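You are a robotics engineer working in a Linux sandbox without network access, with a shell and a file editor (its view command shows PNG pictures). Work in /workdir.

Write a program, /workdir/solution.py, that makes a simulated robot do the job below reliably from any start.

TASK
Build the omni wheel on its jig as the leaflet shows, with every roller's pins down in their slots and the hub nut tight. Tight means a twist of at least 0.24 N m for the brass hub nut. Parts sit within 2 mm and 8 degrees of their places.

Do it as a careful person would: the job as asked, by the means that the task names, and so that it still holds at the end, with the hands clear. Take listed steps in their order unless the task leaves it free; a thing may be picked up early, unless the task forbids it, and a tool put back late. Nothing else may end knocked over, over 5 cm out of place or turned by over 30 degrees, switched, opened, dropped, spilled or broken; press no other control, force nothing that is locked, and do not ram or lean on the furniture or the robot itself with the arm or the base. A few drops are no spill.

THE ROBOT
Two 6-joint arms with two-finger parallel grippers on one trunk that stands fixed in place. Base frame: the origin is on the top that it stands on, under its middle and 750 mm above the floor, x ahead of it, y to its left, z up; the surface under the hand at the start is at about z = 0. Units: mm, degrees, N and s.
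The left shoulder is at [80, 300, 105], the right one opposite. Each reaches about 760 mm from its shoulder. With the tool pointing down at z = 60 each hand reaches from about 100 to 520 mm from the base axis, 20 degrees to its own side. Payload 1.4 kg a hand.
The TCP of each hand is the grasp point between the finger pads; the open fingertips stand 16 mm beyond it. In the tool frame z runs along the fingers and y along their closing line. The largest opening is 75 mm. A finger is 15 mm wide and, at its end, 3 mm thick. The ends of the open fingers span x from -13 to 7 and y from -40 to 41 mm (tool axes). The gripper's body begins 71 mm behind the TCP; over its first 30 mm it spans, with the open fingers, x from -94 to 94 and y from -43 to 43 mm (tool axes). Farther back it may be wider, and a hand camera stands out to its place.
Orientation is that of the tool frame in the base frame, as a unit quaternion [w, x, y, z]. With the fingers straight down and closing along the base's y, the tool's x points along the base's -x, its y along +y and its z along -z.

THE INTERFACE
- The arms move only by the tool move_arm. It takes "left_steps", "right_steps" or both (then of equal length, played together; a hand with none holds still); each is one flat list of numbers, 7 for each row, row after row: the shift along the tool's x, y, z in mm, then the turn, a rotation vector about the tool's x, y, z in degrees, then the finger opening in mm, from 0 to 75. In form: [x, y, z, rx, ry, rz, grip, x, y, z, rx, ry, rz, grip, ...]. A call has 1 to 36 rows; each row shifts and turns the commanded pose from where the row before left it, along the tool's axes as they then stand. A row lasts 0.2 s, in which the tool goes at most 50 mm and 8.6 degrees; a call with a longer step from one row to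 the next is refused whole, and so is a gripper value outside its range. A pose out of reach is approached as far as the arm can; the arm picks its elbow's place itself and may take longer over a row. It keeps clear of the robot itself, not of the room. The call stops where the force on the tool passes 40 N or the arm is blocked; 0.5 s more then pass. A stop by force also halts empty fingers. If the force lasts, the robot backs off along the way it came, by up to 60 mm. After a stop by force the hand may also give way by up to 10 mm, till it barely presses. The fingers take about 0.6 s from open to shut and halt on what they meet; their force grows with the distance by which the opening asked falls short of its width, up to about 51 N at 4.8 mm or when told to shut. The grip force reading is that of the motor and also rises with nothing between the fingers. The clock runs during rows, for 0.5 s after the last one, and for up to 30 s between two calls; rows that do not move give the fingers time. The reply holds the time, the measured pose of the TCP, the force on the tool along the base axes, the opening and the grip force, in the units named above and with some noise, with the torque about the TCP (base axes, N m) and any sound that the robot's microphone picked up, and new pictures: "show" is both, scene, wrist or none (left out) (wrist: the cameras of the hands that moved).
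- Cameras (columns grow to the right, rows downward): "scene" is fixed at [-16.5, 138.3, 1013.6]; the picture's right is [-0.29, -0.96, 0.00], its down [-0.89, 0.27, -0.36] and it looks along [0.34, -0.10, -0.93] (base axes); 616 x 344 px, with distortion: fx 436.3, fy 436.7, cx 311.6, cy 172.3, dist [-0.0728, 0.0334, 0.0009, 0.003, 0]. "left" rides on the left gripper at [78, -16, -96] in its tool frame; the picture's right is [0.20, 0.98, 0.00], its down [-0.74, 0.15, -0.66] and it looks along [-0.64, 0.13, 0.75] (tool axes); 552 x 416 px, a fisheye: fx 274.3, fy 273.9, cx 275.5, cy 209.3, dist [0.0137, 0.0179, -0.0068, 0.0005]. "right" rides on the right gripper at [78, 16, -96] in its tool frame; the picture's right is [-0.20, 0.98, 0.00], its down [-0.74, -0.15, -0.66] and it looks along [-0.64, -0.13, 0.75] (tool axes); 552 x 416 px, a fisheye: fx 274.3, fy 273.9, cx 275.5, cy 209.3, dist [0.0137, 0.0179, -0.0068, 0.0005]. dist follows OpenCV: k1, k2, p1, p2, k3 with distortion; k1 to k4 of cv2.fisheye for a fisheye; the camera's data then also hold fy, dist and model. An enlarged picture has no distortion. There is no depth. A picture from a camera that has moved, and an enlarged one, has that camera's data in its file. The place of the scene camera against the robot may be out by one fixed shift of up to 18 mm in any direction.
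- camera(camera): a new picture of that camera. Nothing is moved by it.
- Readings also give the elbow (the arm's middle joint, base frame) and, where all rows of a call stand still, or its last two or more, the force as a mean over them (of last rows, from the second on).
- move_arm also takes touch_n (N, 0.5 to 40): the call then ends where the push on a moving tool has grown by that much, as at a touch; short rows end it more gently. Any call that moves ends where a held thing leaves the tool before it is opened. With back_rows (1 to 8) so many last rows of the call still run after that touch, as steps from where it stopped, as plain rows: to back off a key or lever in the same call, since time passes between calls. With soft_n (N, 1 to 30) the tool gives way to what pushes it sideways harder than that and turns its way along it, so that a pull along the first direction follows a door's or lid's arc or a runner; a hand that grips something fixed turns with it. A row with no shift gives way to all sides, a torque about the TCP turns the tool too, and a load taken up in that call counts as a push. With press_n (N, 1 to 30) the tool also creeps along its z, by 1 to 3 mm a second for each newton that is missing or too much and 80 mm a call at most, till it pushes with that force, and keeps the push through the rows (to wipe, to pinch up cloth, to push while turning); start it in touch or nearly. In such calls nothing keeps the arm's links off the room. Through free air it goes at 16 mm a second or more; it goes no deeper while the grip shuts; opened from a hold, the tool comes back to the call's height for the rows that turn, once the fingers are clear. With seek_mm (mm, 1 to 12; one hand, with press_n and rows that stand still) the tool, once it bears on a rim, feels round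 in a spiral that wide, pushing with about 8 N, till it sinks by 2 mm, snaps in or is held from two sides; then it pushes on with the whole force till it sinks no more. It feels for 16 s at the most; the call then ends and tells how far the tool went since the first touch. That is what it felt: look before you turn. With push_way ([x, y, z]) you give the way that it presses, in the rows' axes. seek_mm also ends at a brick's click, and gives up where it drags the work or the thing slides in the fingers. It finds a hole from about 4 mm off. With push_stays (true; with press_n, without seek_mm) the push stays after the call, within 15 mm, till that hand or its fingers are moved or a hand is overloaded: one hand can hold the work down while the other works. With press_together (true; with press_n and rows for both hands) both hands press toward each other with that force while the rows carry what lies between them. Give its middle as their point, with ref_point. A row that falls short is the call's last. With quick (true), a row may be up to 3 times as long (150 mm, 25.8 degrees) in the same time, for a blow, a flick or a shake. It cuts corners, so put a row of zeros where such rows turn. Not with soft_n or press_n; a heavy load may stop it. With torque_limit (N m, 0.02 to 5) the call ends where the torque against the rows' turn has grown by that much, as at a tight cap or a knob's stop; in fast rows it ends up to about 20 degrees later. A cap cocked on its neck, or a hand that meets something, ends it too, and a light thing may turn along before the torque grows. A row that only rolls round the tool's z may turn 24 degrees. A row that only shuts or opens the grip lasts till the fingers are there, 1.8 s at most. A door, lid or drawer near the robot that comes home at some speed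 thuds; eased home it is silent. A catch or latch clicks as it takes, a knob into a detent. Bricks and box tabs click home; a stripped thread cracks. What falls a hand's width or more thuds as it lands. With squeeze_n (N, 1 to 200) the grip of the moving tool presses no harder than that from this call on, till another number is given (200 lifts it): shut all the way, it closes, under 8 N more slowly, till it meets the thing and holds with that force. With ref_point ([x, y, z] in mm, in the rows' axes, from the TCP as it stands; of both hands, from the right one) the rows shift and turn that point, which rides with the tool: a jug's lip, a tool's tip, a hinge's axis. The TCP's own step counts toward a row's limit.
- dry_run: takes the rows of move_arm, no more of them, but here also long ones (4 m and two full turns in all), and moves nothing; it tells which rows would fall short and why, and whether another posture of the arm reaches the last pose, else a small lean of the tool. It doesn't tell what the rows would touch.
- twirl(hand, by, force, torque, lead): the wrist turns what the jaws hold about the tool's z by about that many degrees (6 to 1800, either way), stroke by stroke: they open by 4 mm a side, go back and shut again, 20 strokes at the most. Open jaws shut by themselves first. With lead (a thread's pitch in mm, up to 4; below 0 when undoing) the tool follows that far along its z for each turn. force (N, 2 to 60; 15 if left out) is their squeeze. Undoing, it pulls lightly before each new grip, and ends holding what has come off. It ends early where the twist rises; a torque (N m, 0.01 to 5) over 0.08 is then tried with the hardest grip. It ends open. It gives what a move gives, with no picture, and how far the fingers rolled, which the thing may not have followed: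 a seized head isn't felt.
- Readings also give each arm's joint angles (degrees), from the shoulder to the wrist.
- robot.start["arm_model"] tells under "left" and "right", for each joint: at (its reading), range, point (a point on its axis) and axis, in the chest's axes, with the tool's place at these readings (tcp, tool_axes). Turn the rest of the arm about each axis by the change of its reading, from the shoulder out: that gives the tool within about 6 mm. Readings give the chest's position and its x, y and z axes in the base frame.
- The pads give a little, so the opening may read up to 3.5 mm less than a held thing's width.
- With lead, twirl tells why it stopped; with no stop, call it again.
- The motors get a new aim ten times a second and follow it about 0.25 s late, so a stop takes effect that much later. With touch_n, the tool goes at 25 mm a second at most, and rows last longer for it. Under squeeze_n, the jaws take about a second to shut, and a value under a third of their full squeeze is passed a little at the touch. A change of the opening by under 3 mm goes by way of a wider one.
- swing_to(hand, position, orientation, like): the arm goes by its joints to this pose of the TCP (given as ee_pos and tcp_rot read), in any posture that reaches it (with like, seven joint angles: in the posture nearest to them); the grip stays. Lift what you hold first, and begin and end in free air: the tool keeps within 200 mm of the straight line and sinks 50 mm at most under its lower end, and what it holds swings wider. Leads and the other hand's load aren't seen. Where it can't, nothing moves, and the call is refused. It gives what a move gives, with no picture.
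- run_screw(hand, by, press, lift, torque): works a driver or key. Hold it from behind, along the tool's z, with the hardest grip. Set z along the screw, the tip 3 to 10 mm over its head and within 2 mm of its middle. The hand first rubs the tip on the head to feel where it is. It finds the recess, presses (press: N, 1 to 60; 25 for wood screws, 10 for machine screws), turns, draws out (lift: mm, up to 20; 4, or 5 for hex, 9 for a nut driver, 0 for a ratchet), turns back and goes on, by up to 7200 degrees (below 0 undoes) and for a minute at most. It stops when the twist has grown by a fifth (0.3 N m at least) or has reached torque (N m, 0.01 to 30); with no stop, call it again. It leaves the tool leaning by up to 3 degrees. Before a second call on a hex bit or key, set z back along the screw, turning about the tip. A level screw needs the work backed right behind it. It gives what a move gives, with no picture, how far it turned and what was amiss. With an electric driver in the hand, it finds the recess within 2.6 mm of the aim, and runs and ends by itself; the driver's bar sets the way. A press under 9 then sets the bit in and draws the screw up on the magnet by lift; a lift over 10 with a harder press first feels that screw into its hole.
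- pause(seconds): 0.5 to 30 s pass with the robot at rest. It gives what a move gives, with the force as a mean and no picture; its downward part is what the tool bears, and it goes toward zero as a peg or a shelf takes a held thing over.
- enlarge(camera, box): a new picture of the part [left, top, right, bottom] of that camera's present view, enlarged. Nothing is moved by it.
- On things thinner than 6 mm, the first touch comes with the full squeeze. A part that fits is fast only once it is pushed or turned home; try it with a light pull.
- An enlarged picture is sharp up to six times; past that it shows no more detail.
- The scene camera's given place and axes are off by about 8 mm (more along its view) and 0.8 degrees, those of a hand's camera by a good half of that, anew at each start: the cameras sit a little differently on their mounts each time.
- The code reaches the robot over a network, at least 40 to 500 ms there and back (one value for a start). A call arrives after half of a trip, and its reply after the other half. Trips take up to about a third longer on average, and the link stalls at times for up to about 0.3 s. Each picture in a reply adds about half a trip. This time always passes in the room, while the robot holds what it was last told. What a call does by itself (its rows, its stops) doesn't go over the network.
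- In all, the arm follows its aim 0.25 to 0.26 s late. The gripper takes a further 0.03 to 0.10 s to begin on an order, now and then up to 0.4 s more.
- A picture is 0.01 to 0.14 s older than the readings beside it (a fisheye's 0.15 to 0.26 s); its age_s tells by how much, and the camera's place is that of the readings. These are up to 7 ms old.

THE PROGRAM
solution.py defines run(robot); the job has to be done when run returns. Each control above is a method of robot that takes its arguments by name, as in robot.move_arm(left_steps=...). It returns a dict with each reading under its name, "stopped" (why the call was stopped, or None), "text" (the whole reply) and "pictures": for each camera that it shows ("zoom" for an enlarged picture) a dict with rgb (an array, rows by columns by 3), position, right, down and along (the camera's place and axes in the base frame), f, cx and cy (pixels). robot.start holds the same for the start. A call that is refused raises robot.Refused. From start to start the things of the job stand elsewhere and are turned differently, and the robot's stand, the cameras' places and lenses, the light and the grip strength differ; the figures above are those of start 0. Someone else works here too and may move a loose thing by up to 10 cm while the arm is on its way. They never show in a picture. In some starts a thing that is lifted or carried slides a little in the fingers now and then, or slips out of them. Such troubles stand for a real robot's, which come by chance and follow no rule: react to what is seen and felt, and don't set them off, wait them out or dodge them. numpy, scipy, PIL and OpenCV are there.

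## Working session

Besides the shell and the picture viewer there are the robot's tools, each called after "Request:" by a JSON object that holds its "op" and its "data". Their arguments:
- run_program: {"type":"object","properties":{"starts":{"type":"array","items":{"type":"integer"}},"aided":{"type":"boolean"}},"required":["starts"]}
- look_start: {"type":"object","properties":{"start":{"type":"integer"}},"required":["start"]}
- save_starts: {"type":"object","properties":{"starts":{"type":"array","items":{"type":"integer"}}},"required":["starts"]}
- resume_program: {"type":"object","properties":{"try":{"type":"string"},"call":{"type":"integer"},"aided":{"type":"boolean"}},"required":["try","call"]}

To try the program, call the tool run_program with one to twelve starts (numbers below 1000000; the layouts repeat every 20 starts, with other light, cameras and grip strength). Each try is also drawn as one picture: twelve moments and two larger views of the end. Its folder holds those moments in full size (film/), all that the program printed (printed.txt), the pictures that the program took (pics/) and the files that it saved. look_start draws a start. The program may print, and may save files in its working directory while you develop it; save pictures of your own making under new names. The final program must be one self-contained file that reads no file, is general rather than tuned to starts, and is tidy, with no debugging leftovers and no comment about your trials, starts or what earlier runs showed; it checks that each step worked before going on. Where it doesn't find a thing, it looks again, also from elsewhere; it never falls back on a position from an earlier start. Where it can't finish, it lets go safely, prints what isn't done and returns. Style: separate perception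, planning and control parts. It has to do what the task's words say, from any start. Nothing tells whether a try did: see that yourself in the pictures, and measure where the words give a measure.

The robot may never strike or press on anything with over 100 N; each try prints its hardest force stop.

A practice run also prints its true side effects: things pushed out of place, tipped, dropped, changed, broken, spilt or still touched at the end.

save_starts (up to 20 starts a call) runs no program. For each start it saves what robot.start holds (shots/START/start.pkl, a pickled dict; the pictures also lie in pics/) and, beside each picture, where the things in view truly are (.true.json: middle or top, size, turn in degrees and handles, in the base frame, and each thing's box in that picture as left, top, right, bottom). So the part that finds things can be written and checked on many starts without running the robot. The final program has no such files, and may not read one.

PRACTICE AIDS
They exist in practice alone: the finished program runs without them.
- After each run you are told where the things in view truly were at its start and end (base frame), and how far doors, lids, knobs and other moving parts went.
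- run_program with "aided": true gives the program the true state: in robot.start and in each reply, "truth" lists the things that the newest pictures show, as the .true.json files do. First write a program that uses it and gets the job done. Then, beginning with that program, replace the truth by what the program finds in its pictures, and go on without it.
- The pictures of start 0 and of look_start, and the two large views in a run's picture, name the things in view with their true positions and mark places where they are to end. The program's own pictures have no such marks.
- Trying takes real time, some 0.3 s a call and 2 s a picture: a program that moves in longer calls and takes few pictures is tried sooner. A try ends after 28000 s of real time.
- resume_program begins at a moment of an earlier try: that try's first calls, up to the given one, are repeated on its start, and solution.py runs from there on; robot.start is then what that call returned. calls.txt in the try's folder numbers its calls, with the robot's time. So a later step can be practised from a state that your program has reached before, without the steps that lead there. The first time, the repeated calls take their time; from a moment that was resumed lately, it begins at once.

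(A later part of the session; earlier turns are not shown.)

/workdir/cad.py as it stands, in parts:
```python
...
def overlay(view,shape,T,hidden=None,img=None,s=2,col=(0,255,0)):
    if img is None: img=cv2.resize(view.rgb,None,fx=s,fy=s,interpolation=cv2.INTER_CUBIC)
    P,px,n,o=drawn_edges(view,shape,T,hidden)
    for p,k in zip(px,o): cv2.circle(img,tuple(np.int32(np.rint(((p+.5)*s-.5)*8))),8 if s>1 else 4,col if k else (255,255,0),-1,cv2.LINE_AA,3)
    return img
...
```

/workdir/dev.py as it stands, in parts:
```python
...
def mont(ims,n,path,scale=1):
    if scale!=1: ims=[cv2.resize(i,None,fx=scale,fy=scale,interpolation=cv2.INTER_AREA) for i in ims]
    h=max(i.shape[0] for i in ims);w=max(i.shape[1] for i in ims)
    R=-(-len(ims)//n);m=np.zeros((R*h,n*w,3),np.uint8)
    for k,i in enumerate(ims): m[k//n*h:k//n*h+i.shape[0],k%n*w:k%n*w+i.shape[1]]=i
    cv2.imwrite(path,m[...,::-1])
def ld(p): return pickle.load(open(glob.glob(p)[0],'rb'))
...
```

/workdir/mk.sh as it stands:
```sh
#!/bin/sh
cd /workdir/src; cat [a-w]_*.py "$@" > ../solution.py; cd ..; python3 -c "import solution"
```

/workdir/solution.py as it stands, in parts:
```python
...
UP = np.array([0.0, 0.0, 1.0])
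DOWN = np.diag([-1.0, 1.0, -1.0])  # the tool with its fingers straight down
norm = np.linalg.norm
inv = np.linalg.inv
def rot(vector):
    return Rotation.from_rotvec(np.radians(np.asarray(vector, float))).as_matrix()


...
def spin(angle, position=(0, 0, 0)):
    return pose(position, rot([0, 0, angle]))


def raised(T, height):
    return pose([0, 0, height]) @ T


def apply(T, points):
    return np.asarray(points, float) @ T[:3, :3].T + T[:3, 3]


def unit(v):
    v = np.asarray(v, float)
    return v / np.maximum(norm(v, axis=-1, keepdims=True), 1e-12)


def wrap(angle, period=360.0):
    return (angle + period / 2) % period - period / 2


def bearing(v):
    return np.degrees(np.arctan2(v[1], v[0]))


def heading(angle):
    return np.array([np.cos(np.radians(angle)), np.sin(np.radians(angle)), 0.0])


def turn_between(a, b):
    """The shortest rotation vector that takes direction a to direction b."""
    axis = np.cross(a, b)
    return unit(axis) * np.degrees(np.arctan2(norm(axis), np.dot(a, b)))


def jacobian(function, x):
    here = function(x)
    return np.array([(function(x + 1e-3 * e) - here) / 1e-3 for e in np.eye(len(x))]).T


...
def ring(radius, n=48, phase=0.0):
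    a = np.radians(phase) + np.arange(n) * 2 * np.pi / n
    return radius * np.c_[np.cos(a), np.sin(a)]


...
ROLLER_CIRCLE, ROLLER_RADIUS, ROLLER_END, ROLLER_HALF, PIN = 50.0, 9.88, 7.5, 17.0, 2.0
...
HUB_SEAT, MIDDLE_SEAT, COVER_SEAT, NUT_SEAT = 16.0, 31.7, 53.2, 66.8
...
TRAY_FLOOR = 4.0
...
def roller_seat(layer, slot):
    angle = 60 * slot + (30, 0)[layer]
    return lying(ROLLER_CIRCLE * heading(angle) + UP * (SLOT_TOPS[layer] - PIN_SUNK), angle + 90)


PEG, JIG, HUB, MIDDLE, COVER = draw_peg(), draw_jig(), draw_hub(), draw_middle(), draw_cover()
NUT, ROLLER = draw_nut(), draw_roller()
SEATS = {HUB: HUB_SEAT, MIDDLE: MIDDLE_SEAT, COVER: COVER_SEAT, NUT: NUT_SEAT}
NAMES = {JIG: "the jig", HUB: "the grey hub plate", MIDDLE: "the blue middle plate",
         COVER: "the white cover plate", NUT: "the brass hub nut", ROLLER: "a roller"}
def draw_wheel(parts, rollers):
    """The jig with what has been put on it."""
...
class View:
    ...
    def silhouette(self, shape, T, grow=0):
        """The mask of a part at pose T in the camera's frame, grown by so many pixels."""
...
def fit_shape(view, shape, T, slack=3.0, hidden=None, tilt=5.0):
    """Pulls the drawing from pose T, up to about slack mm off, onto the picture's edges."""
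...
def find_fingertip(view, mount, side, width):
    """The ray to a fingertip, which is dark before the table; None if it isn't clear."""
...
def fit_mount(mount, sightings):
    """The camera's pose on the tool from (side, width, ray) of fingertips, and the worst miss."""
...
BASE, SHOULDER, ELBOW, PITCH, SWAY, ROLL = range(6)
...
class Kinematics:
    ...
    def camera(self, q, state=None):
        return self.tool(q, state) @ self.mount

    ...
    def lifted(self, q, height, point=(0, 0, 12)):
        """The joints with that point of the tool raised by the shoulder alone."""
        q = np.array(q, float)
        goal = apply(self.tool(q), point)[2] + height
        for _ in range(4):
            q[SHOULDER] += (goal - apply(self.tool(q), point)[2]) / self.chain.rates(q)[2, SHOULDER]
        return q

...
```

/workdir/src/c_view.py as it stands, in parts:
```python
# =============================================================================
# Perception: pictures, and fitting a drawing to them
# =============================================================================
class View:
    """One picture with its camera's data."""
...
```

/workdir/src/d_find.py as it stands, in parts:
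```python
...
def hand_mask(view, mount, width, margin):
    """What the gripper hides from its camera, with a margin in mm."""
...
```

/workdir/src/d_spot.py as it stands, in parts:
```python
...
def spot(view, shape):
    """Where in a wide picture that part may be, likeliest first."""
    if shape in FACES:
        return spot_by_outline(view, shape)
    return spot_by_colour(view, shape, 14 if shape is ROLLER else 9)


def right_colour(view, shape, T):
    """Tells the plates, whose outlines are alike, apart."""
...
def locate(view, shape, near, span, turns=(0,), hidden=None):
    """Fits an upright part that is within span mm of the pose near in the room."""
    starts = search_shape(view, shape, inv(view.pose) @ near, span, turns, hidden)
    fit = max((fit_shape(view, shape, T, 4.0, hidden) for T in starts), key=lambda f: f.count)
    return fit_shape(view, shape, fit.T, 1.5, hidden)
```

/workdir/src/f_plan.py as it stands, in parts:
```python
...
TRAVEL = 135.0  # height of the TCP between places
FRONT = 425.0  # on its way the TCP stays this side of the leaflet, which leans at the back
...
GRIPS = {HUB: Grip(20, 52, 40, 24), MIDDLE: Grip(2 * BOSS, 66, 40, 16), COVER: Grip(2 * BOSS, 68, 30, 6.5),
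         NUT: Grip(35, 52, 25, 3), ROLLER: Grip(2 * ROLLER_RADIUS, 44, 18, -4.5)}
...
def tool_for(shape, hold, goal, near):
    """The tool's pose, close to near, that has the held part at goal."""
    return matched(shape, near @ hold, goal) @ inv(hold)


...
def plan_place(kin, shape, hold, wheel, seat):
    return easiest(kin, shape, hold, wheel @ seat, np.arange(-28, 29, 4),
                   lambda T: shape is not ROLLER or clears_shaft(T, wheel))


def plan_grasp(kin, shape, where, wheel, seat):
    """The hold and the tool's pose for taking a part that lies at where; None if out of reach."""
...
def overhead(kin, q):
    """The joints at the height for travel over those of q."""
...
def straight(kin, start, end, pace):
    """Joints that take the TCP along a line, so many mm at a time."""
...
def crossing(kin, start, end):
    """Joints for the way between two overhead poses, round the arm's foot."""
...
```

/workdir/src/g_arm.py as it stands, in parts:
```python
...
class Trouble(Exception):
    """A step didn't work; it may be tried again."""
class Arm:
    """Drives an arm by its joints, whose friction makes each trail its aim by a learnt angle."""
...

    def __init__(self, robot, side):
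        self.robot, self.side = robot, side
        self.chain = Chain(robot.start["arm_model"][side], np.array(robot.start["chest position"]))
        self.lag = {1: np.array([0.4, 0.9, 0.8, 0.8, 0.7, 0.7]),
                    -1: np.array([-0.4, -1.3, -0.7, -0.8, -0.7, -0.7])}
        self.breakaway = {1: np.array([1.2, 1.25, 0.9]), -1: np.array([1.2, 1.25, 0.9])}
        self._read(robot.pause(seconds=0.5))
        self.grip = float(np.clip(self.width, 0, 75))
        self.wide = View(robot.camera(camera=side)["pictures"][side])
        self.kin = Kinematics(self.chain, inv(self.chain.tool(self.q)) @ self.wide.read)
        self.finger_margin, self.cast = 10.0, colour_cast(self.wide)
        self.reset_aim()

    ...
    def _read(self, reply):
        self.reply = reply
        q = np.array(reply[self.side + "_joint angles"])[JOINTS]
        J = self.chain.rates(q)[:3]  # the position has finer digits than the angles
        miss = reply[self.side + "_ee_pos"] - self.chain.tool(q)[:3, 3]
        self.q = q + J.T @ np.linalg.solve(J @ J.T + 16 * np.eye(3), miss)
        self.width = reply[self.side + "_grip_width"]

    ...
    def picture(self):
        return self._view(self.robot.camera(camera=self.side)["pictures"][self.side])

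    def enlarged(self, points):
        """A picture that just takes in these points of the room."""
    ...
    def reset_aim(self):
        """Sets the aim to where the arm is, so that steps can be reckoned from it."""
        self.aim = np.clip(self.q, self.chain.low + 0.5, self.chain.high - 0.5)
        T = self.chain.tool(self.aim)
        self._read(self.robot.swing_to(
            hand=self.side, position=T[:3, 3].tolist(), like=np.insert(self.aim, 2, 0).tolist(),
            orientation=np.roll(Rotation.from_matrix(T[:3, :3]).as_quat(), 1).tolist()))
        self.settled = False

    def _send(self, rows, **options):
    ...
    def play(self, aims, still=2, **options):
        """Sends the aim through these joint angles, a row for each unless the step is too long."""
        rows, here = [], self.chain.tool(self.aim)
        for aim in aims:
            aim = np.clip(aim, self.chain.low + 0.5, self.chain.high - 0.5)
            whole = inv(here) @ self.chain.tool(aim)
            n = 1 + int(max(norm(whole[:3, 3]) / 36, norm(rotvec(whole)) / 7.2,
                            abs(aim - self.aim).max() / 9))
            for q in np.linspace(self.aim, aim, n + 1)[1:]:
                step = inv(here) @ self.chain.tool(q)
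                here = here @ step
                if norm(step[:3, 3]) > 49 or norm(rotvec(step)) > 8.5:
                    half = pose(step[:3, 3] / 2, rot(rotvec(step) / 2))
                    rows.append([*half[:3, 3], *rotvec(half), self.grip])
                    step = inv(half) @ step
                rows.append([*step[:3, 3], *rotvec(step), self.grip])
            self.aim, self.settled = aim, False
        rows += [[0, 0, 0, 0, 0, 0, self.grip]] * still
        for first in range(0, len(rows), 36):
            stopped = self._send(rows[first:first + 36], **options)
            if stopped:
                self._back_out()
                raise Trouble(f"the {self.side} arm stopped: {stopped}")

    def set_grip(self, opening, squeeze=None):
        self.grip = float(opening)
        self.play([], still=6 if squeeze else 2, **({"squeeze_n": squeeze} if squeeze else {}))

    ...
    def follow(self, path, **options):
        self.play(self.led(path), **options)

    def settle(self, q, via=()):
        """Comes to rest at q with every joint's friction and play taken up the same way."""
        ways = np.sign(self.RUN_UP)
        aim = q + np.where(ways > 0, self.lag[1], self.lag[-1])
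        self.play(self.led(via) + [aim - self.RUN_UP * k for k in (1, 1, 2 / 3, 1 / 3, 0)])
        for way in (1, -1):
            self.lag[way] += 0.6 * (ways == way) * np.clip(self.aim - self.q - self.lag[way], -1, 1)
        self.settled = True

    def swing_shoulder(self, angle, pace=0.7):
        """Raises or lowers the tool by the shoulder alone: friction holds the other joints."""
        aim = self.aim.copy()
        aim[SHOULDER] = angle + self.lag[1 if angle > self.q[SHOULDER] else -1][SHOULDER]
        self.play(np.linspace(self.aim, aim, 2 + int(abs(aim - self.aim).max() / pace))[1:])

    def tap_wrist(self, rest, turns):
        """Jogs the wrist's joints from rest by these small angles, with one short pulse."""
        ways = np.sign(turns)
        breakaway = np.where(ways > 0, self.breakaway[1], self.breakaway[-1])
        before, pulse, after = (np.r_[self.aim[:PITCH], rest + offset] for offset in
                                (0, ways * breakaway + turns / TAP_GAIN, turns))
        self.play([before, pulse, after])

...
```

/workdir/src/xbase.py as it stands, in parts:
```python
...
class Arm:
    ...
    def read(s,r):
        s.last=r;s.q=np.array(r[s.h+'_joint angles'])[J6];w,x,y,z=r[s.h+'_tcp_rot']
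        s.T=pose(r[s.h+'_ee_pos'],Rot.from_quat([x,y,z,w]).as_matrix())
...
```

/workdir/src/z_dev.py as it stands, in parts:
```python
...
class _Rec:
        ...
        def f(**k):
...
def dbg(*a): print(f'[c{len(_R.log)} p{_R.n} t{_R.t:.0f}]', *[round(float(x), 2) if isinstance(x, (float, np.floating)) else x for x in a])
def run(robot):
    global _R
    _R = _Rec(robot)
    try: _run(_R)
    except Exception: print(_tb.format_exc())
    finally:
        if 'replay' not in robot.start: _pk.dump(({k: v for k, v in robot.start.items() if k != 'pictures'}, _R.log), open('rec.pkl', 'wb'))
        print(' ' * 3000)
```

```bash
cd /workdir && python3 - <<'E'
s=open('src/g_arm.py').read()
i=s.index('    def tap_wrist')
s=s[:i]+'''    def jog_wrist(self, turns):
        """Turns the wrist's joints by small angles, with pulses too short to make them run on."""
        ways = np.sign(turns) * (abs(turns) > self.JOG_LEAST)
        goal = self.q[PITCH:] + turns + ways * self.PLAY * (ways != self.wrist_ways)
        self.wrist_ways = np.where(ways, ways, self.wrist_ways)
        for _ in range(4):
            rest = self.q[PITCH:]
            wanted = (goal - rest) * (ways * (goal - rest) > self.JOG_LEAST)
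            if not wanted.any():
                break
            kick = np.sign(wanted) * np.where(wanted > 0, self.breakaway[1], self.breakaway[-1])
            self.play([np.r_[self.aim[:PITCH], rest + offset]
                       for offset in (0, kick + wanted / self.JOG_GAIN, wanted)], still=1)
            short = np.clip(0.5 * ways * (wanted + rest - self.q[PITCH:]) / self.JOG_GAIN, -0.3, 0.3)
            dbg('    tap', wanted, self.q[PITCH:] - rest, kick)
            for way in (1, -1):
                self.breakaway[way] = np.clip(self.breakaway[way] + short * (way * wanted > 0), 0.4, 2.5)

    def relax(self):
        """Takes the push off whatever the tool touches."""
        self.play([self.q + (self.lag[1] + self.lag[-1]) / 2], still=1)

    def line_to(self, q, pace=18):
        """Goes straight to a precise stop."""
        start = q - self.RUN_UP / 2
        far = norm((self.kin.tool(start) - self.tool)[:3, 3]) > 30
        self.settle(q, straight(self.kin, self.q, start, pace) if far else [])

    def rise(self):
        top = overhead(self.kin, self.q)
        if self.tool[2, 3] < TRAVEL - 8:
            path = straight(self.kin, self.q, top, 5)
            self.follow(path[:4] + path[4:-1:4] + [top], still=0)

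    def travel(self, q):
        """Goes up and over to the place above q."""
        self.rise()
        top = overhead(self.kin, q)
        self.settle(top, crossing(self.kin, self.q, top))

'''
s=s.replace('''
    def __init__(self, robot, side):''','''    JOG_GAIN, JOG_LEAST, PLAY = 0.42, np.array([0.04, 0.045, 0.2]), 0.12

    def __init__(self, robot, side):''').replace("        self.settled = True\n","        self.wrist_ways = ways[PITCH:]\n").replace("        self.settled = False\n","        self.wrist_ways = np.zeros(3)\n").replace("self.aim, self.settled = aim, False","self.aim = aim")
open('src/g_arm.py','w').write(s)
E
cat >> src/f_plan.py <<'E'

class Entry:
    """How a part goes in: heights over its seat, and how well it has to be lined up."""

    def __init__(self, hover, gates, caught, slack, yaw):
        self.hover = hover  # clear of everything
        self.gates = gates  # where the fit begins along and across the part
        self.caught = caught  # from here on the fit guides it
        self.tolerance = np.array([*slack, yaw])


ENTRIES = {HUB: Entry(15, (9, 9), 6, (0.6, 0.6), 1.0),
           MIDDLE: Entry(49.5, (33.5, 33.5), 30, (0.6, 0.6), 0.6),
           COVER: Entry(28, (12, 12), 8.5, (0.6, 0.6), 0.6),
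           NUT: Entry(14, (9, 9), 6.5, (0.45, 0.45), 180),
           ROLLER: Entry(15, (10, 4), -1.5, (0.3, 0.55), 0.8)}


def lengthwise(shape, T):
    return T[:3, 2] if shape is ROLLER else T[:3, 0]


def entry_misses(kin, shape, hold, goal, q):
    """By how much the held part misses its gates when the shoulder lowers it from q."""
    along = heading(bearing(lengthwise(shape, goal)))
    height = (kin.tool(q) @ hold)[2, 3] - goal[2, 3]
    misses = []
    for gate, way in zip(ENTRIES[shape].gates, (along, np.cross(UP, along))):
        T = kin.tool(kin.lifted(q, gate - height, hold[:3, 3])) @ hold
        misses.append((T - goal)[:3, 3] @ way)
    turn = wrap(bearing(lengthwise(shape, T)) - bearing(along), 60)
    return np.r_[misses, turn * (shape is not NUT)]


def wrist_turns(kin, shape, hold, goal, q):
    """The turns of the wrist's joints that line the held part up."""
    def misses(wrist):
        return entry_misses(kin, shape, hold, goal, np.r_[q[:PITCH], wrist])

    miss, J = misses(q[PITCH:]), jacobian(misses, q[PITCH:])
    n = 3 if abs(miss[2]) > 0.7 * ENTRIES[shape].tolerance[2] else 2
    return np.pad(-np.linalg.solve(J[:n, :n], miss[:n]), (0, 3 - n))

E
cat > src/h_eye.py <<'E'

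# =============================================================================
# Perception: looking with a hand's camera
# =============================================================================

LEAST_SUPPORT = 0.62  # of a drawing's outline must show in an enlarged picture


class Sighting:
    """A part as a camera saw it; its pose in the room improves as the kinematics are learnt."""

    def __init__(self, arm, T):
        self.kin, self.q, self.T = arm.kin, arm.q, T

    @property
    def pose(self):
        return self.kin.camera(self.q) @ self.T


def extent(shape, T, margin):
    """Points round a part."""
    radius = ROLLER_RADIUS if shape is ROLLER else shape.radius
    top = min(shape.top, 22) if shape is HUB else shape.top
    return apply(T, [(x, y, z) for x, y in ring(radius + margin, 12)
                     for z in (shape.bottom - margin * (shape is ROLLER), top + margin * (shape is ROLLER))])


def tilt_of(shape, T):
    tilt = np.degrees(np.arccos(np.clip(T[2, 2], -1, 1)))
    return abs(90 - tilt) if shape is ROLLER else tilt


class Eye:
    """What one hand's camera knows of the wheel and of the part in the fingers."""

    def __init__(self, arm, wheel):
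        self.arm, self.wheel = arm, wheel
        self.wheel_seen = None
        self.held = self.hold = None

    def screen(self, view):
        """What the held part hides."""
        if self.held is None:
            return None
        return view.silhouette(self.held, inv(self.arm.kin.mount) @ self.hold, 1 + view.f[0] / 150)

    def measure(self, shape, near, span, turns=(0,), view=None):
        """Fits a part, known to be within span mm of near, to an enlarged picture."""
        view = view or self.arm.enlarged(extent(shape, near, span + 3))
        fit = locate(view, shape, near, span, turns if shape.period else (0,), self.screen(view))
        dbg('  see', NAMES.get(shape, 'wheel'), fit.support, fit.count, (view.pose @ fit.T)[:3, 3], 'd', (view.pose @ fit.T - near)[:3, 3], 'tilt', tilt_of(shape, view.pose @ fit.T), 'yaw', bearing(lengthwise(shape, view.pose @ fit.T)))
        note('see', shape=NAMES.get(shape, 'wheel'), T=fit.T, near=near, arm=self.arm, eye=self)
        if fit.support < LEAST_SUPPORT or fit.count < 70 or not right_colour(view, shape, fit.T):
            return None
        return Sighting(self.arm, fit.T)

    def learn(self, name, shape, seen, floor):
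        if shape is not ROLLER and tilt_of(shape, seen.pose) < 9:
            self.arm.kin.learn(name, seen.q, seen.T, floor, shape.period)

    def candidates(self, shape):
        """Rough poses of what looks like that part in the whole of the present view."""
        view, found = self.arm.picture(), []
        for near in spot(view, shape):
            fit = locate(view, shape, near, 5, hidden=self.screen(view))
            if fit.support > 0.58 and right_colour(view, shape, fit.T):
                found.append(view.pose @ fit.T if shape in FACES else near)
        return found

    def see_held(self, view):
        """Finds how the part now sits in the fingers."""
        mount = self.arm.kin.mount
        if self.arm.width < GRIPS[self.held].width - 7:
            raise Trouble(f"{NAMES[self.held]} has left the fingers")
        fit = fit_shape(view, self.held, inv(mount) @ self.hold, 3.0)
        fit = fit_shape(view, self.held, fit.T, 1.0)
        if fit.support < 0.75:
            for slant in (0, -10, 10, -20, 20):
                near = self.arm.tool @ pose([0, 0, 10], rot([0, slant, 0])) @ pose([0, 0, -10]) @ self.hold
                fit = max(fit, locate(view, self.held, near, 10), key=lambda f: f.support)
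        dbg('  held', fit.support, fit.count, (mount @ fit.T)[:3, 3], (mount @ fit.T)[:3, 2] * 57.3, 'd', (mount @ fit.T - self.hold)[:3, 3], 'w', self.arm.width)
        note('held', shape=NAMES[self.held], T=fit.T, arm=self.arm, eye=self)
        if fit.support < 0.5:
            raise Trouble(f"{NAMES[self.held]} doesn't sit well in the fingers")
        self.hold = mount @ fit.T

    def watch(self, span=3.0, turns=(0,), learn=False):
        """One picture of the wheel and of the held part."""
        near = self.wheel_seen.pose
        points = [extent(JIG, near, span), extent(JIG, raised(near, 36), 0)]
        if self.held is not None:
            points.append(extent(self.held, self.arm.tool @ self.hold, 2))
        view = self.arm.enlarged(np.vstack(points))
        if self.held is not None:
            self.see_held(view)
        seen = self.measure(self.wheel.shape, near, span, turns, view)
        if seen is None:
            raise Trouble("the wheel isn't where it was")
        if not self.wheel.parts:
            seen.T = seen.T @ spin(bearing(near[:3, 0]) - bearing(seen.pose[:3, 0]))
        if learn:
            self.learn("wheel", self.wheel.shape, seen, (0, 0))
        self.wheel_seen = seen
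        return view

    def peg_scores(self):
        """For each degree of the peg's bearing: how well it fits a close picture."""
        jig = self.wheel_seen.pose
        view = self.arm.enlarged(extent(PEG, raised(jig, 8), 0))
        note('peg', T=inv(view.pose) @ jig, arm=self.arm, eye=self)

E
cat > src/i_work.py <<'E'

# =============================================================================
# Control: finding, taking and fitting a part with one hand
# =============================================================================

# Places to look from, as distance and bearing from the arm's foot toward the other arm.
LOOKOUTS = [(220, -15), (340, -8), (335, 38), (200, 55), (350, 65), (330, -45), (150, -60)]


class Worker:
    def __init__(self, robot, side, wheel):
        self.arm = Arm(robot, side)
        self.kin, self.wheel = self.arm.kin, wheel
        self.eye = Eye(self.arm, wheel)
        self.inward = -1 if side == "left" else 1

    def lookout(self, radius, angle, yaw=0.0):
        way = self.inward * angle
        return pose(self.arm.chain.foot + radius * heading(way) + TRAVEL * UP, rot([0, 0, way + yaw]) @ DOWN)

    def joints(self, T, near=None):
        q = self.kin.joints(T, near)
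        if q is None:
            raise Trouble(f"the {self.arm.side} arm doesn't reach {np.round(T[:3, 3])}")
        return q

    def park(self):
        self.arm.travel(self.joints(self.lookout(260, -15)))

    def find_own_fingers(self):
        """Learns where the camera sits on the hand from the fingertips before the bare table."""
        arm = self.arm
        for place in ((230, 75), (180, 60), (260, 85, 30), (300, 50), (200, -60)):
            arm.travel(self.joints(self.lookout(*place)))
            tips = []
            for opening in (22, 75):
                arm.set_grip(opening)
                view = arm.enlarged(apply(arm.tool, [(x, side * (opening / 2 + 18), 14)
                                                     for x in (-20, 30) for side in (-1, 1)]))
                rays = {side: find_fingertip(view, self.kin.mount, side, arm.width) for side in (-1, 1)}
                tips += [(side, arm.width, ray) for side, ray in rays.items() if ray is not None]
            if len(tips) >= 3:
                mount, miss = fit_mount(self.kin.mount, tips)
                dbg(arm.side, 'mount', len(tips), miss, (mount - self.kin.mount)[:3, 3])
                if miss < 0.3:
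                    self.kin.mount, arm.finger_margin = mount, 1.2
                    if len(tips) == 4:
                        return
        if arm.finger_margin > 2:
            raise Trouble(f"the {arm.side} camera doesn't make out the fingertips")

    # --- finding

    def look_over(self, point, yaw=0.0):
        """Brings the camera over a point, or as near as the leaflet and the arm's reach allow."""
        way = point - self.arm.chain.foot
        T = self.lookout(norm(way[:2]), self.inward * bearing(way), yaw) @ pose([-30, 0, 0])
        way = (T[:3, 3] - self.arm.chain.foot)[:2]
        T[:2, 3] += unit(way) * np.clip(norm(way), 130, 410) - way
        T[0, 3] = min(T[0, 3], FRONT - 25)
        self.arm.travel(self.joints(T))

    def find_here(self, shape, wanted=lambda T: True):
        for near in [T for T in self.eye.candidates(shape) if wanted(T)][:4]:
            seen = self.eye.measure(shape, near, 8, (-4, 0, 4))
            if seen and tilt_of(shape, seen.pose) < 14:
                return seen
        return None

    def find(self, shape, last=None, wanted=lambda T: True):
        """Looks for a loose part, first near its last place, then from everywhere."""
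        self.arm.grip = 75.0
        places = [self.lookout(*place) for place in LOOKOUTS]
        if last is not None:
            self.look_over(last)
            seen = self.find_here(shape, wanted)
            if seen:
                return seen
            places.sort(key=lambda T: norm(T[:2, 3] - last[:2]))
        for T in places:
            self.arm.travel(self.joints(T))
            seen = self.find_here(shape, wanted)
            if seen:
                return seen
        raise Trouble(f"the {self.arm.side} hand doesn't find {NAMES[shape]}")

    def study(self, name, shape, seen, floor):
        """Looks at a part from several sides, which tells the arm's errors."""
        self.eye.learn(name, shape, seen, floor)
        for yaw in (-65, 0, 65):
            self.look_over(seen.pose[:3, 3], yaw)
            again = self.eye.measure(shape, seen.pose, 20, (-5, 0, 5))
            if again:
                seen = again
                self.eye.learn(name, shape, seen, floor)
        dbg('state', self.kin.state[:18])
        return seen

    # --- taking

    def take(self, shape, seen, seat):
        arm, eye, grip = self.arm, self.eye, GRIPS[shape]
        plan = plan_grasp(self.kin, shape, level(shape, seen.pose), eye.wheel_seen.pose, seat)
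        if plan is None:
            raise Trouble(f"the {arm.side} arm doesn't reach {NAMES[shape]}")
        hold, tool = plan
        arm.grip = grip.opening
        arm.travel(self.joints(tool))
        for span, height in ((14, 22), (7, 0), (4, 0), (4, 0), (4, None)):
            seen = eye.measure(shape, seen.pose, span, (-4, 0, 4))
            if seen is None:
                raise Trouble(f"{NAMES[shape]} isn't where it was")
            eye.learn(NAMES[shape], shape, seen, (0, TRAY_FLOOR))
            tool = tool_for(shape, hold, level(shape, seen.pose), tool)
            miss = (inv(tool) @ arm.tool)[:3, 3]
            dbg('take miss', miss)
            if (abs(miss) < [1.3, 1.6, 1.0]).all() or height is None:
                break
            arm.line_to(self.joints(raised(tool, height), arm.q))
        eye.hold = inv(arm.tool) @ seen.pose
        eye.hold[1, 3] = 0
        arm.relax()
        arm.set_grip(0, grip.squeeze)
        dbg('gripped', arm.width, arm.reply[arm.side + '_grip_force'], eye.hold[:3, 3])
        if not -4.5 < arm.width - grip.width < 3:
            self.let_go(grip.opening)
            raise Trouble(f"the fingers didn't close on {NAMES[shape]}")
        eye.held = shape
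        arm.swing_shoulder(self.kin.lifted(arm.q, 6)[SHOULDER])
        arm.rise()

    def let_go(self, opening, clear=14):
        arm = self.arm
        arm.relax()
        arm.set_grip(opening)
        self.eye.held = None
        arm.swing_shoulder(self.kin.lifted(arm.q, clear)[SHOULDER])

    # --- fitting

    def height_over(self, seat):
        return (inv(self.eye.wheel_seen.pose) @ self.arm.tool @ self.eye.hold)[2, 3] - seat[2, 3]

    def line_up(self, seat, tool):
        """Brings the held part over its seat, so well that the shoulder alone can lower it in."""
        arm, eye, kin, shape = self.arm, self.eye, self.kin, self.eye.held
        entry = ENTRIES[shape]
        for attempt in range(12):
            goal = eye.wheel_seen.pose @ seat
            tool = tool_for(shape, eye.hold, goal, tool)
            gate = self.joints(raised(tool, entry.gates[0]), arm.q)
            hover = kin.lifted(gate, entry.hover - entry.gates[0], eye.hold[:3, 3])
            here, there = arm.tool @ eye.hold, kin.tool(hover) @ eye.hold
            miss = entry_misses(kin, shape, eye.hold, goal, arm.q)
            dbg('line up', miss, 'dz', here[2, 3] - there[2, 3], 'tilt', norm(turn_between(here[:3, 2], there[:3, 2])))
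            if (abs(here[2, 3] - there[2, 3]) > 2.5 or norm(miss[:2]) > 3 or abs(miss[2]) > 2.5
                    or norm(turn_between(here[:3, 2], there[:3, 2])) > (2.5 if shape is ROLLER else 1.3)):
                arm.line_to(hover)
            elif (abs(miss) > entry.tolerance * (1 + 0.15 * max(0, attempt - 4))).any():
                arm.jog_wrist(wrist_turns(kin, shape, eye.hold, goal, arm.q))
            else:
                return tool
            eye.watch(6 if attempt == 0 else 3, learn=attempt == 0)
        raise Trouble(f"{NAMES[shape]} doesn't line up")

    def lower(self, seat, tool):
        arm, eye, entry = self.arm, self.eye, ENTRIES[self.eye.held]
        drop = entry.caught - self.height_over(seat)
        arm.swing_shoulder(self.kin.lifted(arm.q, drop, eye.hold[:3, 3])[SHOULDER], 0.45)
        dbg('caught?', self.height_over(seat))
        if eye.held not in (ROLLER, NUT):
            arm.follow(straight(self.kin, arm.q, self.joints(raised(tool, -4), arm.q), 3.5))
        dbg('down?', self.height_over(seat))
        eye.watch()
        dbg('LOWERED', NAMES[eye.held], self.height_over(seat), (inv(eye.wheel_seen.pose @ seat) @ arm.tool @ eye.hold)[:3, 3])

    def put_in(self, seat):
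        arm, eye, shape = self.arm, self.eye, self.eye.held
        tool = plan_place(self.kin, shape, eye.hold, eye.wheel_seen.pose, seat)[1]
        if tool is None:
            raise Trouble(f"the {arm.side} arm doesn't reach the seat of {NAMES[shape]}")
        arm.travel(self.joints(tool))
        eye.watch(10, (-3, 0, 3), learn=True)
        tool = self.line_up(seat, tool)
        if shape in (ROLLER, NUT):
            hold = eye.hold
            eye.see_held(arm.enlarged(extent(shape, arm.tool @ eye.hold, 8)))
            eye.hold = hold
        self.lower(seat, tool)


def level(shape, T):
    """The pose that a part seen at T has if it lies flat."""
    axis = unit(T[:3, 2] * [1, 1, 0]) if shape is ROLLER else UP
    return pose(T[:3, 3], rot(turn_between(T[:3, 2], axis)) @ T[:3, :3])


class Wheel:
    """What has been built so far."""

    def __init__(self):
        self.parts, self.rollers, self.shape = [], [], JIG

    def redraw(self):
        self.shape = draw_wheel(self.parts, self.rollers)

E
cat > src/x5.py <<'E'
def run(robot):
    wheel=Wheel();L=Worker(robot,'left',wheel);R=Worker(robot,'right',wheel)
    R.find_own_fingers();R.park();L.find_own_fingers()
    jig=L.find(JIG,np.array([280.,100,0]))
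    L.eye.wheel_seen=jig
    L.eye.learn('wheel',JIG,jig,(0,0))
    for yaw in (-65,0,65):
        L.look_over(L.eye.wheel_seen.pose[:3,3],yaw);L.eye.watch(20,learn=True);L.eye.peg_scores()
    hub=L.study('hub',HUB,L.find(HUB),(0,4))
    tr={o['name']:o for o in robot.start['truth']}
    dy=wrap(bearing(hub.pose[:3,0])-tr['grey hub plate']['yaw'],60);dbg('dy',dy)
    s=L.eye.wheel_seen;s.T=s.T@spin(tr['steel wheel jig']['yaw']+dy-bearing(s.pose[:3,0]))
    def plate(shape,seen):
        seat=pose([0,0,SEATS[shape]]);L.take(shape,seen,seat);L.put_in(seat)
        if shape is NUT: return
        L.let_go(GRIPS[shape].opening);L.arm.rise();wheel.parts.append(shape);wheel.redraw();L.eye.watch(5,(-4,0,4),True)
        k=L.eye.measure(shape,L.eye.wheel_seen.pose@seat,4);dbg('PLACED',(inv(L.eye.wheel_seen.pose@seat)@k.pose)[:3,3])
    def rollers(layer):
        L.park()
        if layer==0:
            w=L.eye.wheel_seen.pose;R.look_over(w[:3,3]);R.eye.wheel_seen=R.study('wheel',wheel.shape,R.eye.measure(wheel.shape,w,35,(-8,-4,0,4,8)),(0,0))
        for k in range(6):
            seat=roller_seat(layer,k)
            seen=R.find(ROLLER,np.array([320.,-160,0]),lambda T:norm(T[:2,3]-R.eye.wheel_seen.pose[:2,3])>85)
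            R.take(ROLLER,seen,seat);R.put_in(seat);R.let_go(26)
            wheel.rollers.append((layer,k));wheel.redraw();v=R.eye.watch()
            for vv in (v,None):
                s=R.eye.measure(ROLLER,R.eye.wheel_seen.pose@seat,4,view=vv)
                if s: dbg('PLACED',(inv(R.eye.wheel_seen.pose@seat)@s.pose)[:3,3])
        R.park()
    plate(HUB,hub);rollers(0);plate(MIDDLE,L.find(MIDDLE));plate(COVER,L.find(COVER))
    plate(NUT,L.find(NUT,np.array([380.,200,0])))
    for k in range(3):
        r=robot.twirl(hand='left',by=720,force=20,torque=.35,lead=1.5);dbg(r['text'])
    L.arm._read(r);L.arm.grip=50;L.arm.reset_aim();L.let_go(50);L.arm.rise();v=L.eye.watch(5)
    s=L.eye.measure(NUT,raised(L.eye.wheel_seen.pose,NUT_SEAT),8);dbg((inv(L.eye.wheel_seen.pose)@s.pose)[:3,3])
E
python3 - <<'E'
s=open('/workdir/src/z_dev.py').read()
s=s.replace("def run(robot):\n    global","""_N = []
def note(kind, arm, eye, **k):
    _N.append(dict(k, kind=kind, call=len(_R.log), n=_R.n, side=arm.side, q=arm.q, width=arm.width, mount=arm.kin.mount, cam=arm.kin.camera(arm.q), cast=arm.cast, state=arm.kin.state[:18].copy(),
        held=NAMES.get(eye.held), hold=eye.hold, parts=[NAMES[p] for p in eye.wheel.parts], rollers=list(eye.wheel.rollers), wheel=eye.wheel_seen and eye.wheel_seen.pose))
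def run(robot):
    global""").replace("_R.log), open","_R.log, _N), open")
open('/workdir/src/z_dev.py','w').write(s)
E
./mk.sh x5.py z_dev.py; python3 -m pyflakes solution.py 2>&1 | head
```

```text
python3.13: No module named pyflakes
```

Request:
{"op": "run_program", "data": {"starts": [0], "aided": true}}

```text
start 0: the program ran to its end; ended at 195 s after 102 calls; force stops 0; side effects: omni lower is still touched; picture: runs/008_start0/film.png
truly, at the start (base frame, mm): steel wheel jig middle [292.0, 58.0, 13.0], turned -4.0 degrees; grey hub plate middle [244.0, 321.0, 34.0], turned -94.0 degrees; blue middle plate middle [306.0, 449.0, 15.0], turned -80.0 degrees; white cover plate middle [386.0, 315.0, 11.0], turned -104.0 degrees; red roller middle [253.0, -103.0, 14.0], turned -177.0 degrees; red roller middle [257.0, -184.0, 14.0], turned -177.0 degrees; red roller middle [261.0, -266.0, 14.0], turned -177.0 degrees; red roller middle [315.0, -100.0, 14.0], turned -177.0 degrees; red roller middle [319.0, -182.0, 14.0], turned -177.0 degrees; red roller middle [323.0, -263.0, 14.0], turned -177.0 degrees; red roller middle [377.0, -97.0, 14.0], turned -177.0 degrees; red roller middle [381.0, -179.0, 14.0], turned -177.0 degrees; red roller middle [385.0, -261.0, 14.0], turned -177.0 degrees; red roller middle [439.0, -94.0, 14.0], turned -177.0 degrees; red roller middle [443.0, -176.0, 14.0], turned -177.0 degrees; red roller middle [447.0, -258.0, 14.0], turned -177.0 degrees
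truly, at the end (base frame, mm): steel wheel jig middle [292.0, 58.0, 13.0], turned -4.0 degrees; grey hub plate middle [293.0, 59.0, 60.0], turned 176.0 degrees; blue middle plate middle [306.0, 449.0, 15.0], turned -80.0 degrees; white cover plate middle [386.0, 315.0, 11.0], turned -104.0 degrees; red roller middle [253.0, -103.0, 14.0], turned -177.0 degrees; red roller middle [257.0, -184.0, 14.0], turned -177.0 degrees; red roller middle [261.0, -266.0, 14.0], turned -177.0 degrees; red roller middle [315.0, -100.0, 14.0], turned -177.0 degrees; red roller middle [319.0, -182.0, 14.0], turned -177.0 degrees; red roller middle [323.0, -263.0, 14.0], turned -177.0 degrees; red roller middle [377.0, -97.0, 14.0], turned -177.0 degrees; red roller middle [381.0, -179.0, 14.0], turned -177.0 degrees; red roller middle [385.0, -261.0, 14.0], turned -177.0 degrees; red roller middle [439.0, -94.0, 14.0], turned -177.0 degrees; red roller middle [443.0, -176.0, 14.0], turned -177.0 degrees; red roller middle [447.0, -258.0, 14.0], turned -177.0 degrees
```

```bash
cd /workdir; d=$(ls -d runs/* | tail -1); echo $d; wc $d/printed.txt; cut -c1-200 $d/printed.txt | head -120
```

```text
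runs/008_start0
   91  1307 10044 runs/008_start0/printed.txt
[c12 p4 t17] right mount 3 0.07 [-8.32 -0.91  8.53]
[c17 p6 t24] right mount 3 0.03 [ 0.08 -0.12 -0.03]
[c22 p8 t34] right mount 4 9.63 [-11.2  -33.68  11.75]
[c39 p14 t73] left mount 4 0.09 [ 0.01 -7.19  0.93]
[c42 p16 t78]   see the jig 0.96 254 [291.89  39.73   0.95] d [-0.39  0.63  2.22] tilt 3.24 yaw 0.1
[c44 p17 t85]   see the jig 0.83 215 [275.14  49.73  -0.69] d [-2.13 -1.   -0.67] tilt 2.6 yaw 0.08
[c47 p19 t93]   see the jig 0.97 251 [274.76  57.    -0.73] d [ 2.03 -0.65 -0.55] tilt 1.76 yaw -0.61
[c50 p21 t100]   see the jig 0.97 249 [273.32  59.04  -1.08] d [-0.33  0.28 -0.7 ] tilt 0.47 yaw 0.76
[c54 p24 t106]   see the grey hub plate 0.95 870 [226.92 321.02   7.54] d [0.15 0.54 0.63] tilt 0.35 yaw 25.97
[c56 p25 t114]   see the grey hub plate 0.92 986 [224.92 321.67   4.91] d [-0.59  1.12 -0.68] tilt 0.58 yaw 26.05
[c58 p26 t120]   see the grey hub plate 0.95 987 [227.19 321.2    5.4 ] d [-0.06 -0.05  0.16] tilt 0.04 yaw 25.65
[c60 p27 t126]   see the grey hub plate 0.93 967 [227.41 320.5    5.43] d [ 0.19 -0.7   0.07] tilt 0.18 yaw 25.69
[c60 p27 t126] state [-0.01 -0.02  0.61  3.29 -0.08  0.43  0.34  0.07  0.07 -0.03 -0.71 -0.81  1.14  0.79  0.06 -0.16 -0.25 -0.03]
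[c60 p27 t126] dy -0.25
[c62 p28 t132]   see the grey hub plate 0.95 1027 [227.59 321.29   5.27] d [-0.11  0.37 -0.02] tilt 0.04 yaw 25.73
[c62 p28 t132] take miss [ -1.2    0.08 -90.59]
[c64 p29 t136]   see the grey hub plate 0.93 883 [226.67 321.44   4.43] d [-0.71  0.03 -0.03] tilt 0.07 yaw 25.87
[c64 p29 t136] take miss [ -0.93  -0.9  -22.16]
[c66 p30 t139]   see the grey hub plate 0.92 799 [226.91 321.71   4.76] d [-0.01  0.19  0.28] tilt 0.01 yaw 25.73
[c66 p30 t139] take miss [ 0.07 -0.42  0.09]
[c68 p30 t144] gripped 22.1 38.8 [-1.6   0.   38.91]
[c72 p31 t154]   held 0.96 695 [-1.75 -0.11 38.81] [  0.13   0.04 -57.3 ] d [-0.15 -0.11 -0.1 ] w 22.1
[c72 p31 t154]   see the jig 0.91 172 [273.63  57.91  -0.8 ] d [ 0.32 -0.27 -0.17] tilt 2.45 yaw -4.26
[c72 p31 t154] line up [-5.41  6.89 -0.02] dz 65.69 tilt 2.01
[c74 p32 t158]   held 0.95 699 [-1.73 -0.12 38.77] [  0.13   0.04 -57.3 ] d [ 0.03 -0.01 -0.04] w 22.1
[c74 p32 t158]   see the jig 0.82 157 [273.31  58.05   0.34] d [-0.01 -0.43  1.02] tilt 2.54 yaw -4.26
[c74 p32 t158] line up [ 0.55  1.38 -0.01] dz -0.73 tilt 0.32
[c75 p32 t160]     tap [-0.11 -0.5   0.  ] [-0.28 -0.61 -0.1 ] [-1.2  -1.25  0.  ]
[c76 p33 t160]   held 0.95 699 [-1.75 -0.12 38.78] [  0.14   0.06 -57.3 ] d [-0.03 -0.    0.  ] w 22.1
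[c76 p33 t160]   see the jig 0.8 149 [272.37  58.77   0.44] d [-0.41  0.21  0.2 ] tilt 2.21 yaw -4.29
[c76 p33 t160] line up [ 0.37 -1.34 -0.13] dz -1.3 tilt 0.5
[c77 p33 t162]     tap [0.36 0.31 0.  ] [0.33 0.3  0.  ] [1.2  1.25 0.  ]
[c78 p34 t162]   held 0.94 694 [-1.73 -0.12 38.79] [  0.11   0.07 -57.3 ] d [0.03 0.   0.01] w 22.1
[c78 p34 t162]   see the jig 0.83 154 [272.46  58.42   0.  ] d [ 0.1  -0.35 -0.44] tilt 2.44 yaw -4.28
[c78 p34 t162] line up [-0.36  1.09 -0.12] dz -1.34 tilt 0.51
[c79 p34 t165]     tap [-0.32 -0.27  0.  ] [-0.54 -0.28 -0.01] [-0.99 -1.12  0.  ]
[c80 p35 t165]   held 0.96 708 [-1.73 -0.12 38.79] [  0.13   0.07 -57.3 ] d [-0.01 -0.   -0.  ] w 22.1
[c80 p35 t165]   see the jig 0.8 153 [272.33  58.61   0.44] d [-0.14  0.19  0.44] tilt 2.31 yaw -4.29
[c80 p35 t165] line up [ 0.68 -1.94 -0.2 ] dz -3.15 tilt 0.33
[c82 p36 t168]   held 0.95 698 [-1.74 -0.13 38.77] [  0.14   0.06 -57.3 ] d [-0.01 -0.01 -0.02] w 22.1
[c82 p36 t168]   see the jig 0.8 152 [272.95  58.85   0.09] d [ 0.62  0.24 -0.35] tilt 2.19 yaw -4.27
[c82 p36 t168] line up [-1.43  0.07 -0.04] dz 0.76 tilt 0.28
[c83 p36 t170]     tap [-0.21  0.27  0.  ] [-0.67  0.3   0.  ] [-0.73  1.27  0.  ]
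[c84 p37 t170]   held 0.95 702 [-1.72 -0.14 38.78] [  0.12   0.07 -57.3 ] d [ 0.02 -0.    0.01] w 22.1
[c84 p37 t170]   see the jig 0.83 161 [272.43  58.91   0.25] d [-0.52  0.06  0.16] tilt 2.08 yaw -4.3
[c84 p37 t170] line up [ 1.56 -1.61 -0.15] dz -0.32 tilt 0.89
[c85 p37 t173]     tap [0.56 0.   0.  ] [ 0.51 -0.1  -0.1 ] [1.23 0.   0.  ]
[c86 p37 t174]     tap [0.06 0.   0.  ] [-0.01  0.   -0.  ] [1.3 0.  0. ]
[c87 p37 t176]     tap [0.07 0.   0.  ] [ 0.01  0.02 -0.  ] [1.38 0.   0.  ]
[c88 p37 t178]     tap [0.06 0.   0.  ] [0.09 0.07 0.01] [1.45 0.   0.  ]
[c89 p38 t178]   held 0.95 699 [-1.74 -0.13 38.79] [  0.13   0.07 -57.3 ] d [-0.02  0.01  0.01] w 22.1
[c89 p38 t178]   see the jig 0.78 143 [272.64  59.01   0.4 ] d [0.21 0.1  0.15] tilt 2.26 yaw -4.27
[c89 p38 t178] line up [-0.89  0.31 -0.26] dz -1.61 tilt 0.35
[c90 p38 t180]     tap [-0.29  0.11  0.  ] [-0.11  0.23  0.09] [-0.43  1.22  0.  ]
[c91 p38 t181]     tap [-0.17 -0.   -0.  ] [-0.11  0.   -0.  ] [-0.64  0.    0.  ]
[c92 p38 t183]     tap [-0.06 -0.   -0.  ] [-0.01 -0.    0.  ] [-0.71  0.    0.  ]
[c93 p38 t184]     tap [-0.05 -0.   -0.  ] [-0.26 -0.01  0.  ] [-0.78  0.    0.  ]
[c94 p39 t184]   held 0.95 703 [-1.73 -0.13 38.78] [  0.12   0.08 -57.3 ] d [ 0.01 -0.   -0.01] w 22.1
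[c94 p39 t184]   see the jig 0.83 158 [272.76  58.78   0.39] d [ 0.12 -0.23 -0.01] tilt 2.22 yaw -4.28
[c94 p39 t184] line up [ 1.   -0.91 -0.24] dz -2.33 tilt 0.38
[c95 p39 t187]     tap [ 0.39 -0.    0.  ] [ 0.56 -0.02  0.  ] [1.42 0.   0.  ]
[c96 p40 t187]   held 0.94 696 [-1.74 -0.14 38.78] [  0.12   0.08 -57.3 ] d [-0.01 -0.01 -0.  ] w 22.1
[c96 p40 t187]   see the jig 0.81 146 [272.72  58.61   0.52] d [-0.04 -0.17  0.14] tilt 2.33 yaw -4.28
[c96 p40 t187] line up [-1.08  0.93 -0.26] dz -2.21 tilt 0.66
[c97 p40 t189]     tap [-0.4  0.   0. ] [-0.47  0.01 -0.  ] [-0.53  0.    0.  ]
[c98 p41 t189]   held 0.95 704 [-1.74 -0.14 38.81] [  0.12   0.1  -57.3 ] d [0.01 0.   0.03] w 22.1
[c98 p41 t189]   see the jig 0.8 151 [272.94  58.74   0.39] d [ 0.21  0.13 -0.14] tilt 2.25 yaw -4.28
[c98 p41 t189] line up [ 0.38 -0.57 -0.25] dz -2.6 tilt 0.36
[c100 p42 t192]   held 0.95 700 [-1.73 -0.14 38.79] [  0.13   0.09 -57.3 ] d [ 0.    0.   -0.02] w 22.1
[c100 p42 t192]   see the jig 0.83 154 [272.82  58.76   0.18] d [-0.11  0.02 -0.21] tilt 2.24 yaw -4.27
[c100 p42 t192] line up [-0.21  1.37  0.12] dz 0.5 tilt 0.49
[c101 p42 t195]     tap [-0.22 -0.35  0.  ] [-0.18 -0.32  0.01] [-0.45 -1.1   0.  ]
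[c102 p43 t195]   held 0.95 703 [-1.73 -0.15 38.78] [  0.13   0.09 -57.3 ] d [ 0.   -0.01 -0.01] w 22.1
[c102 p43 t195]   see the jig 0.85 157 [272.31  58.57   0.16] d [-0.52 -0.19 -0.02] tilt 2.18 yaw -4.3
Traceback (most recent call last):
  File "solution.py", line 1562, in run
    try: _run(_R)
         ~~~~^^^^
  File "solution.py", line 1529, in run
    plate(HUB,hub);rollers(0);plate(MIDDLE,L.find(MIDDLE));plate(COVER,L.find(COVER))
    ~~~~~^^^^^^^^^
  File "solution.py", line 1512, in plate
    seat=pose([0,0,SEATS[shape]]);L.take(shape,seen,seat);L.put_in(seat)
                                                          ~~~~~~~~^^^^^^
  File "solution.py", line 1476, in put_in
    tool = self.line_up(seat, tool)
  File "solution.py", line 1456, in line_up
    raise Trouble(f"{NAMES[shape]} doesn't line up")
<run_path>.Trouble: the grey hub plate doesn't line up

                                                                                                                                                                                                        
```

```bash
cd /workdir && cat > an.py <<'E'
from cad import *
import sys,os
for f in sorted(glob.glob('src/[d-w]_*.py')): exec(open(f).read())
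dbg=lambda *a:print(*[round(float(x),2) if isinstance(x,(float,np.floating)) else x for x in a]);note=lambda *a,**k:0
BY={v:k for k,v in NAMES.items()}
class Run:
    def __init__(s,d):
        s.d=sorted(glob.glob(f'runs/{d}'))[-1];s.start,s.log,s.notes=ld(s.d+'/rec.pkl');s.files=[f for f in sorted(glob.glob(s.d+'/pics/*.png'),key=lambda f:int(f.split('/')[-1].split('_')[0])) if '/000_' not in f]
    def pic(s,n):
        f=s.files[n-1];p=dict([list(c['pictures'].values())[0] for _,_,c in s.log if isinstance(c,dict) and c['pictures']][n-1]);p['rgb']=cv2.imread(f)[...,::-1];return View(p)
    def view(s,N):
        v=s.pic(N['n']);v.pose=N['cam'];v.cast=N['cast'];v.hidden=hand_mask(v,N['mount'],N['width'],1.2);return v
    def shape(s,N): return BY.get(N['shape']) or draw_wheel([BY[p] for p in N['parts']],N['rollers'])
    def screen(s,N,v): return v.silhouette(BY[N['held']],inv(N['mount'])@N['hold'],1+v.f[0]/150) if N['held'] and N['kind']!='held' else None
    def draw(s,n,k=1):
        v=s.pic(n);im=cv2.resize(v.rgb,None,fx=k,fy=k,interpolation=cv2.INTER_CUBIC)
        for N in s.notes:
            if N['n']==n and 'shape' in N:
                v=s.view(N);overlay(v,s.shape(N),N['T'],s.screen(N,v),im,k,(0,255,255) if N['kind']=='held' else (0,255,0))
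        cv2.putText(im,str(n),(3,18),0,.6,(255,255,0),2);return im
if __name__=='__main__':
    r=Run(sys.argv[1]);ns=sys.argv[2:]
    ims=[r.pic(int(n[1:])).rgb if n[0]=='r' else r.draw(int(n)) for n in ns]
    mont(ims,min(len(ims),3 if len(ims)<10 else 4),'v/a.png',1 if len(ims)<7 else .75)
E
python3 an.py 008* 3 4 6 8 18 20 22 30 32; python3 -c "
from an import *
r=Run('008*');print([r.pic(n).size for n in (3,4,18,30,32)])"
```

```text
[array([552, 552]), array([552, 552]), array([552, 552]), array([552, 552]), array([552, 552])]
```

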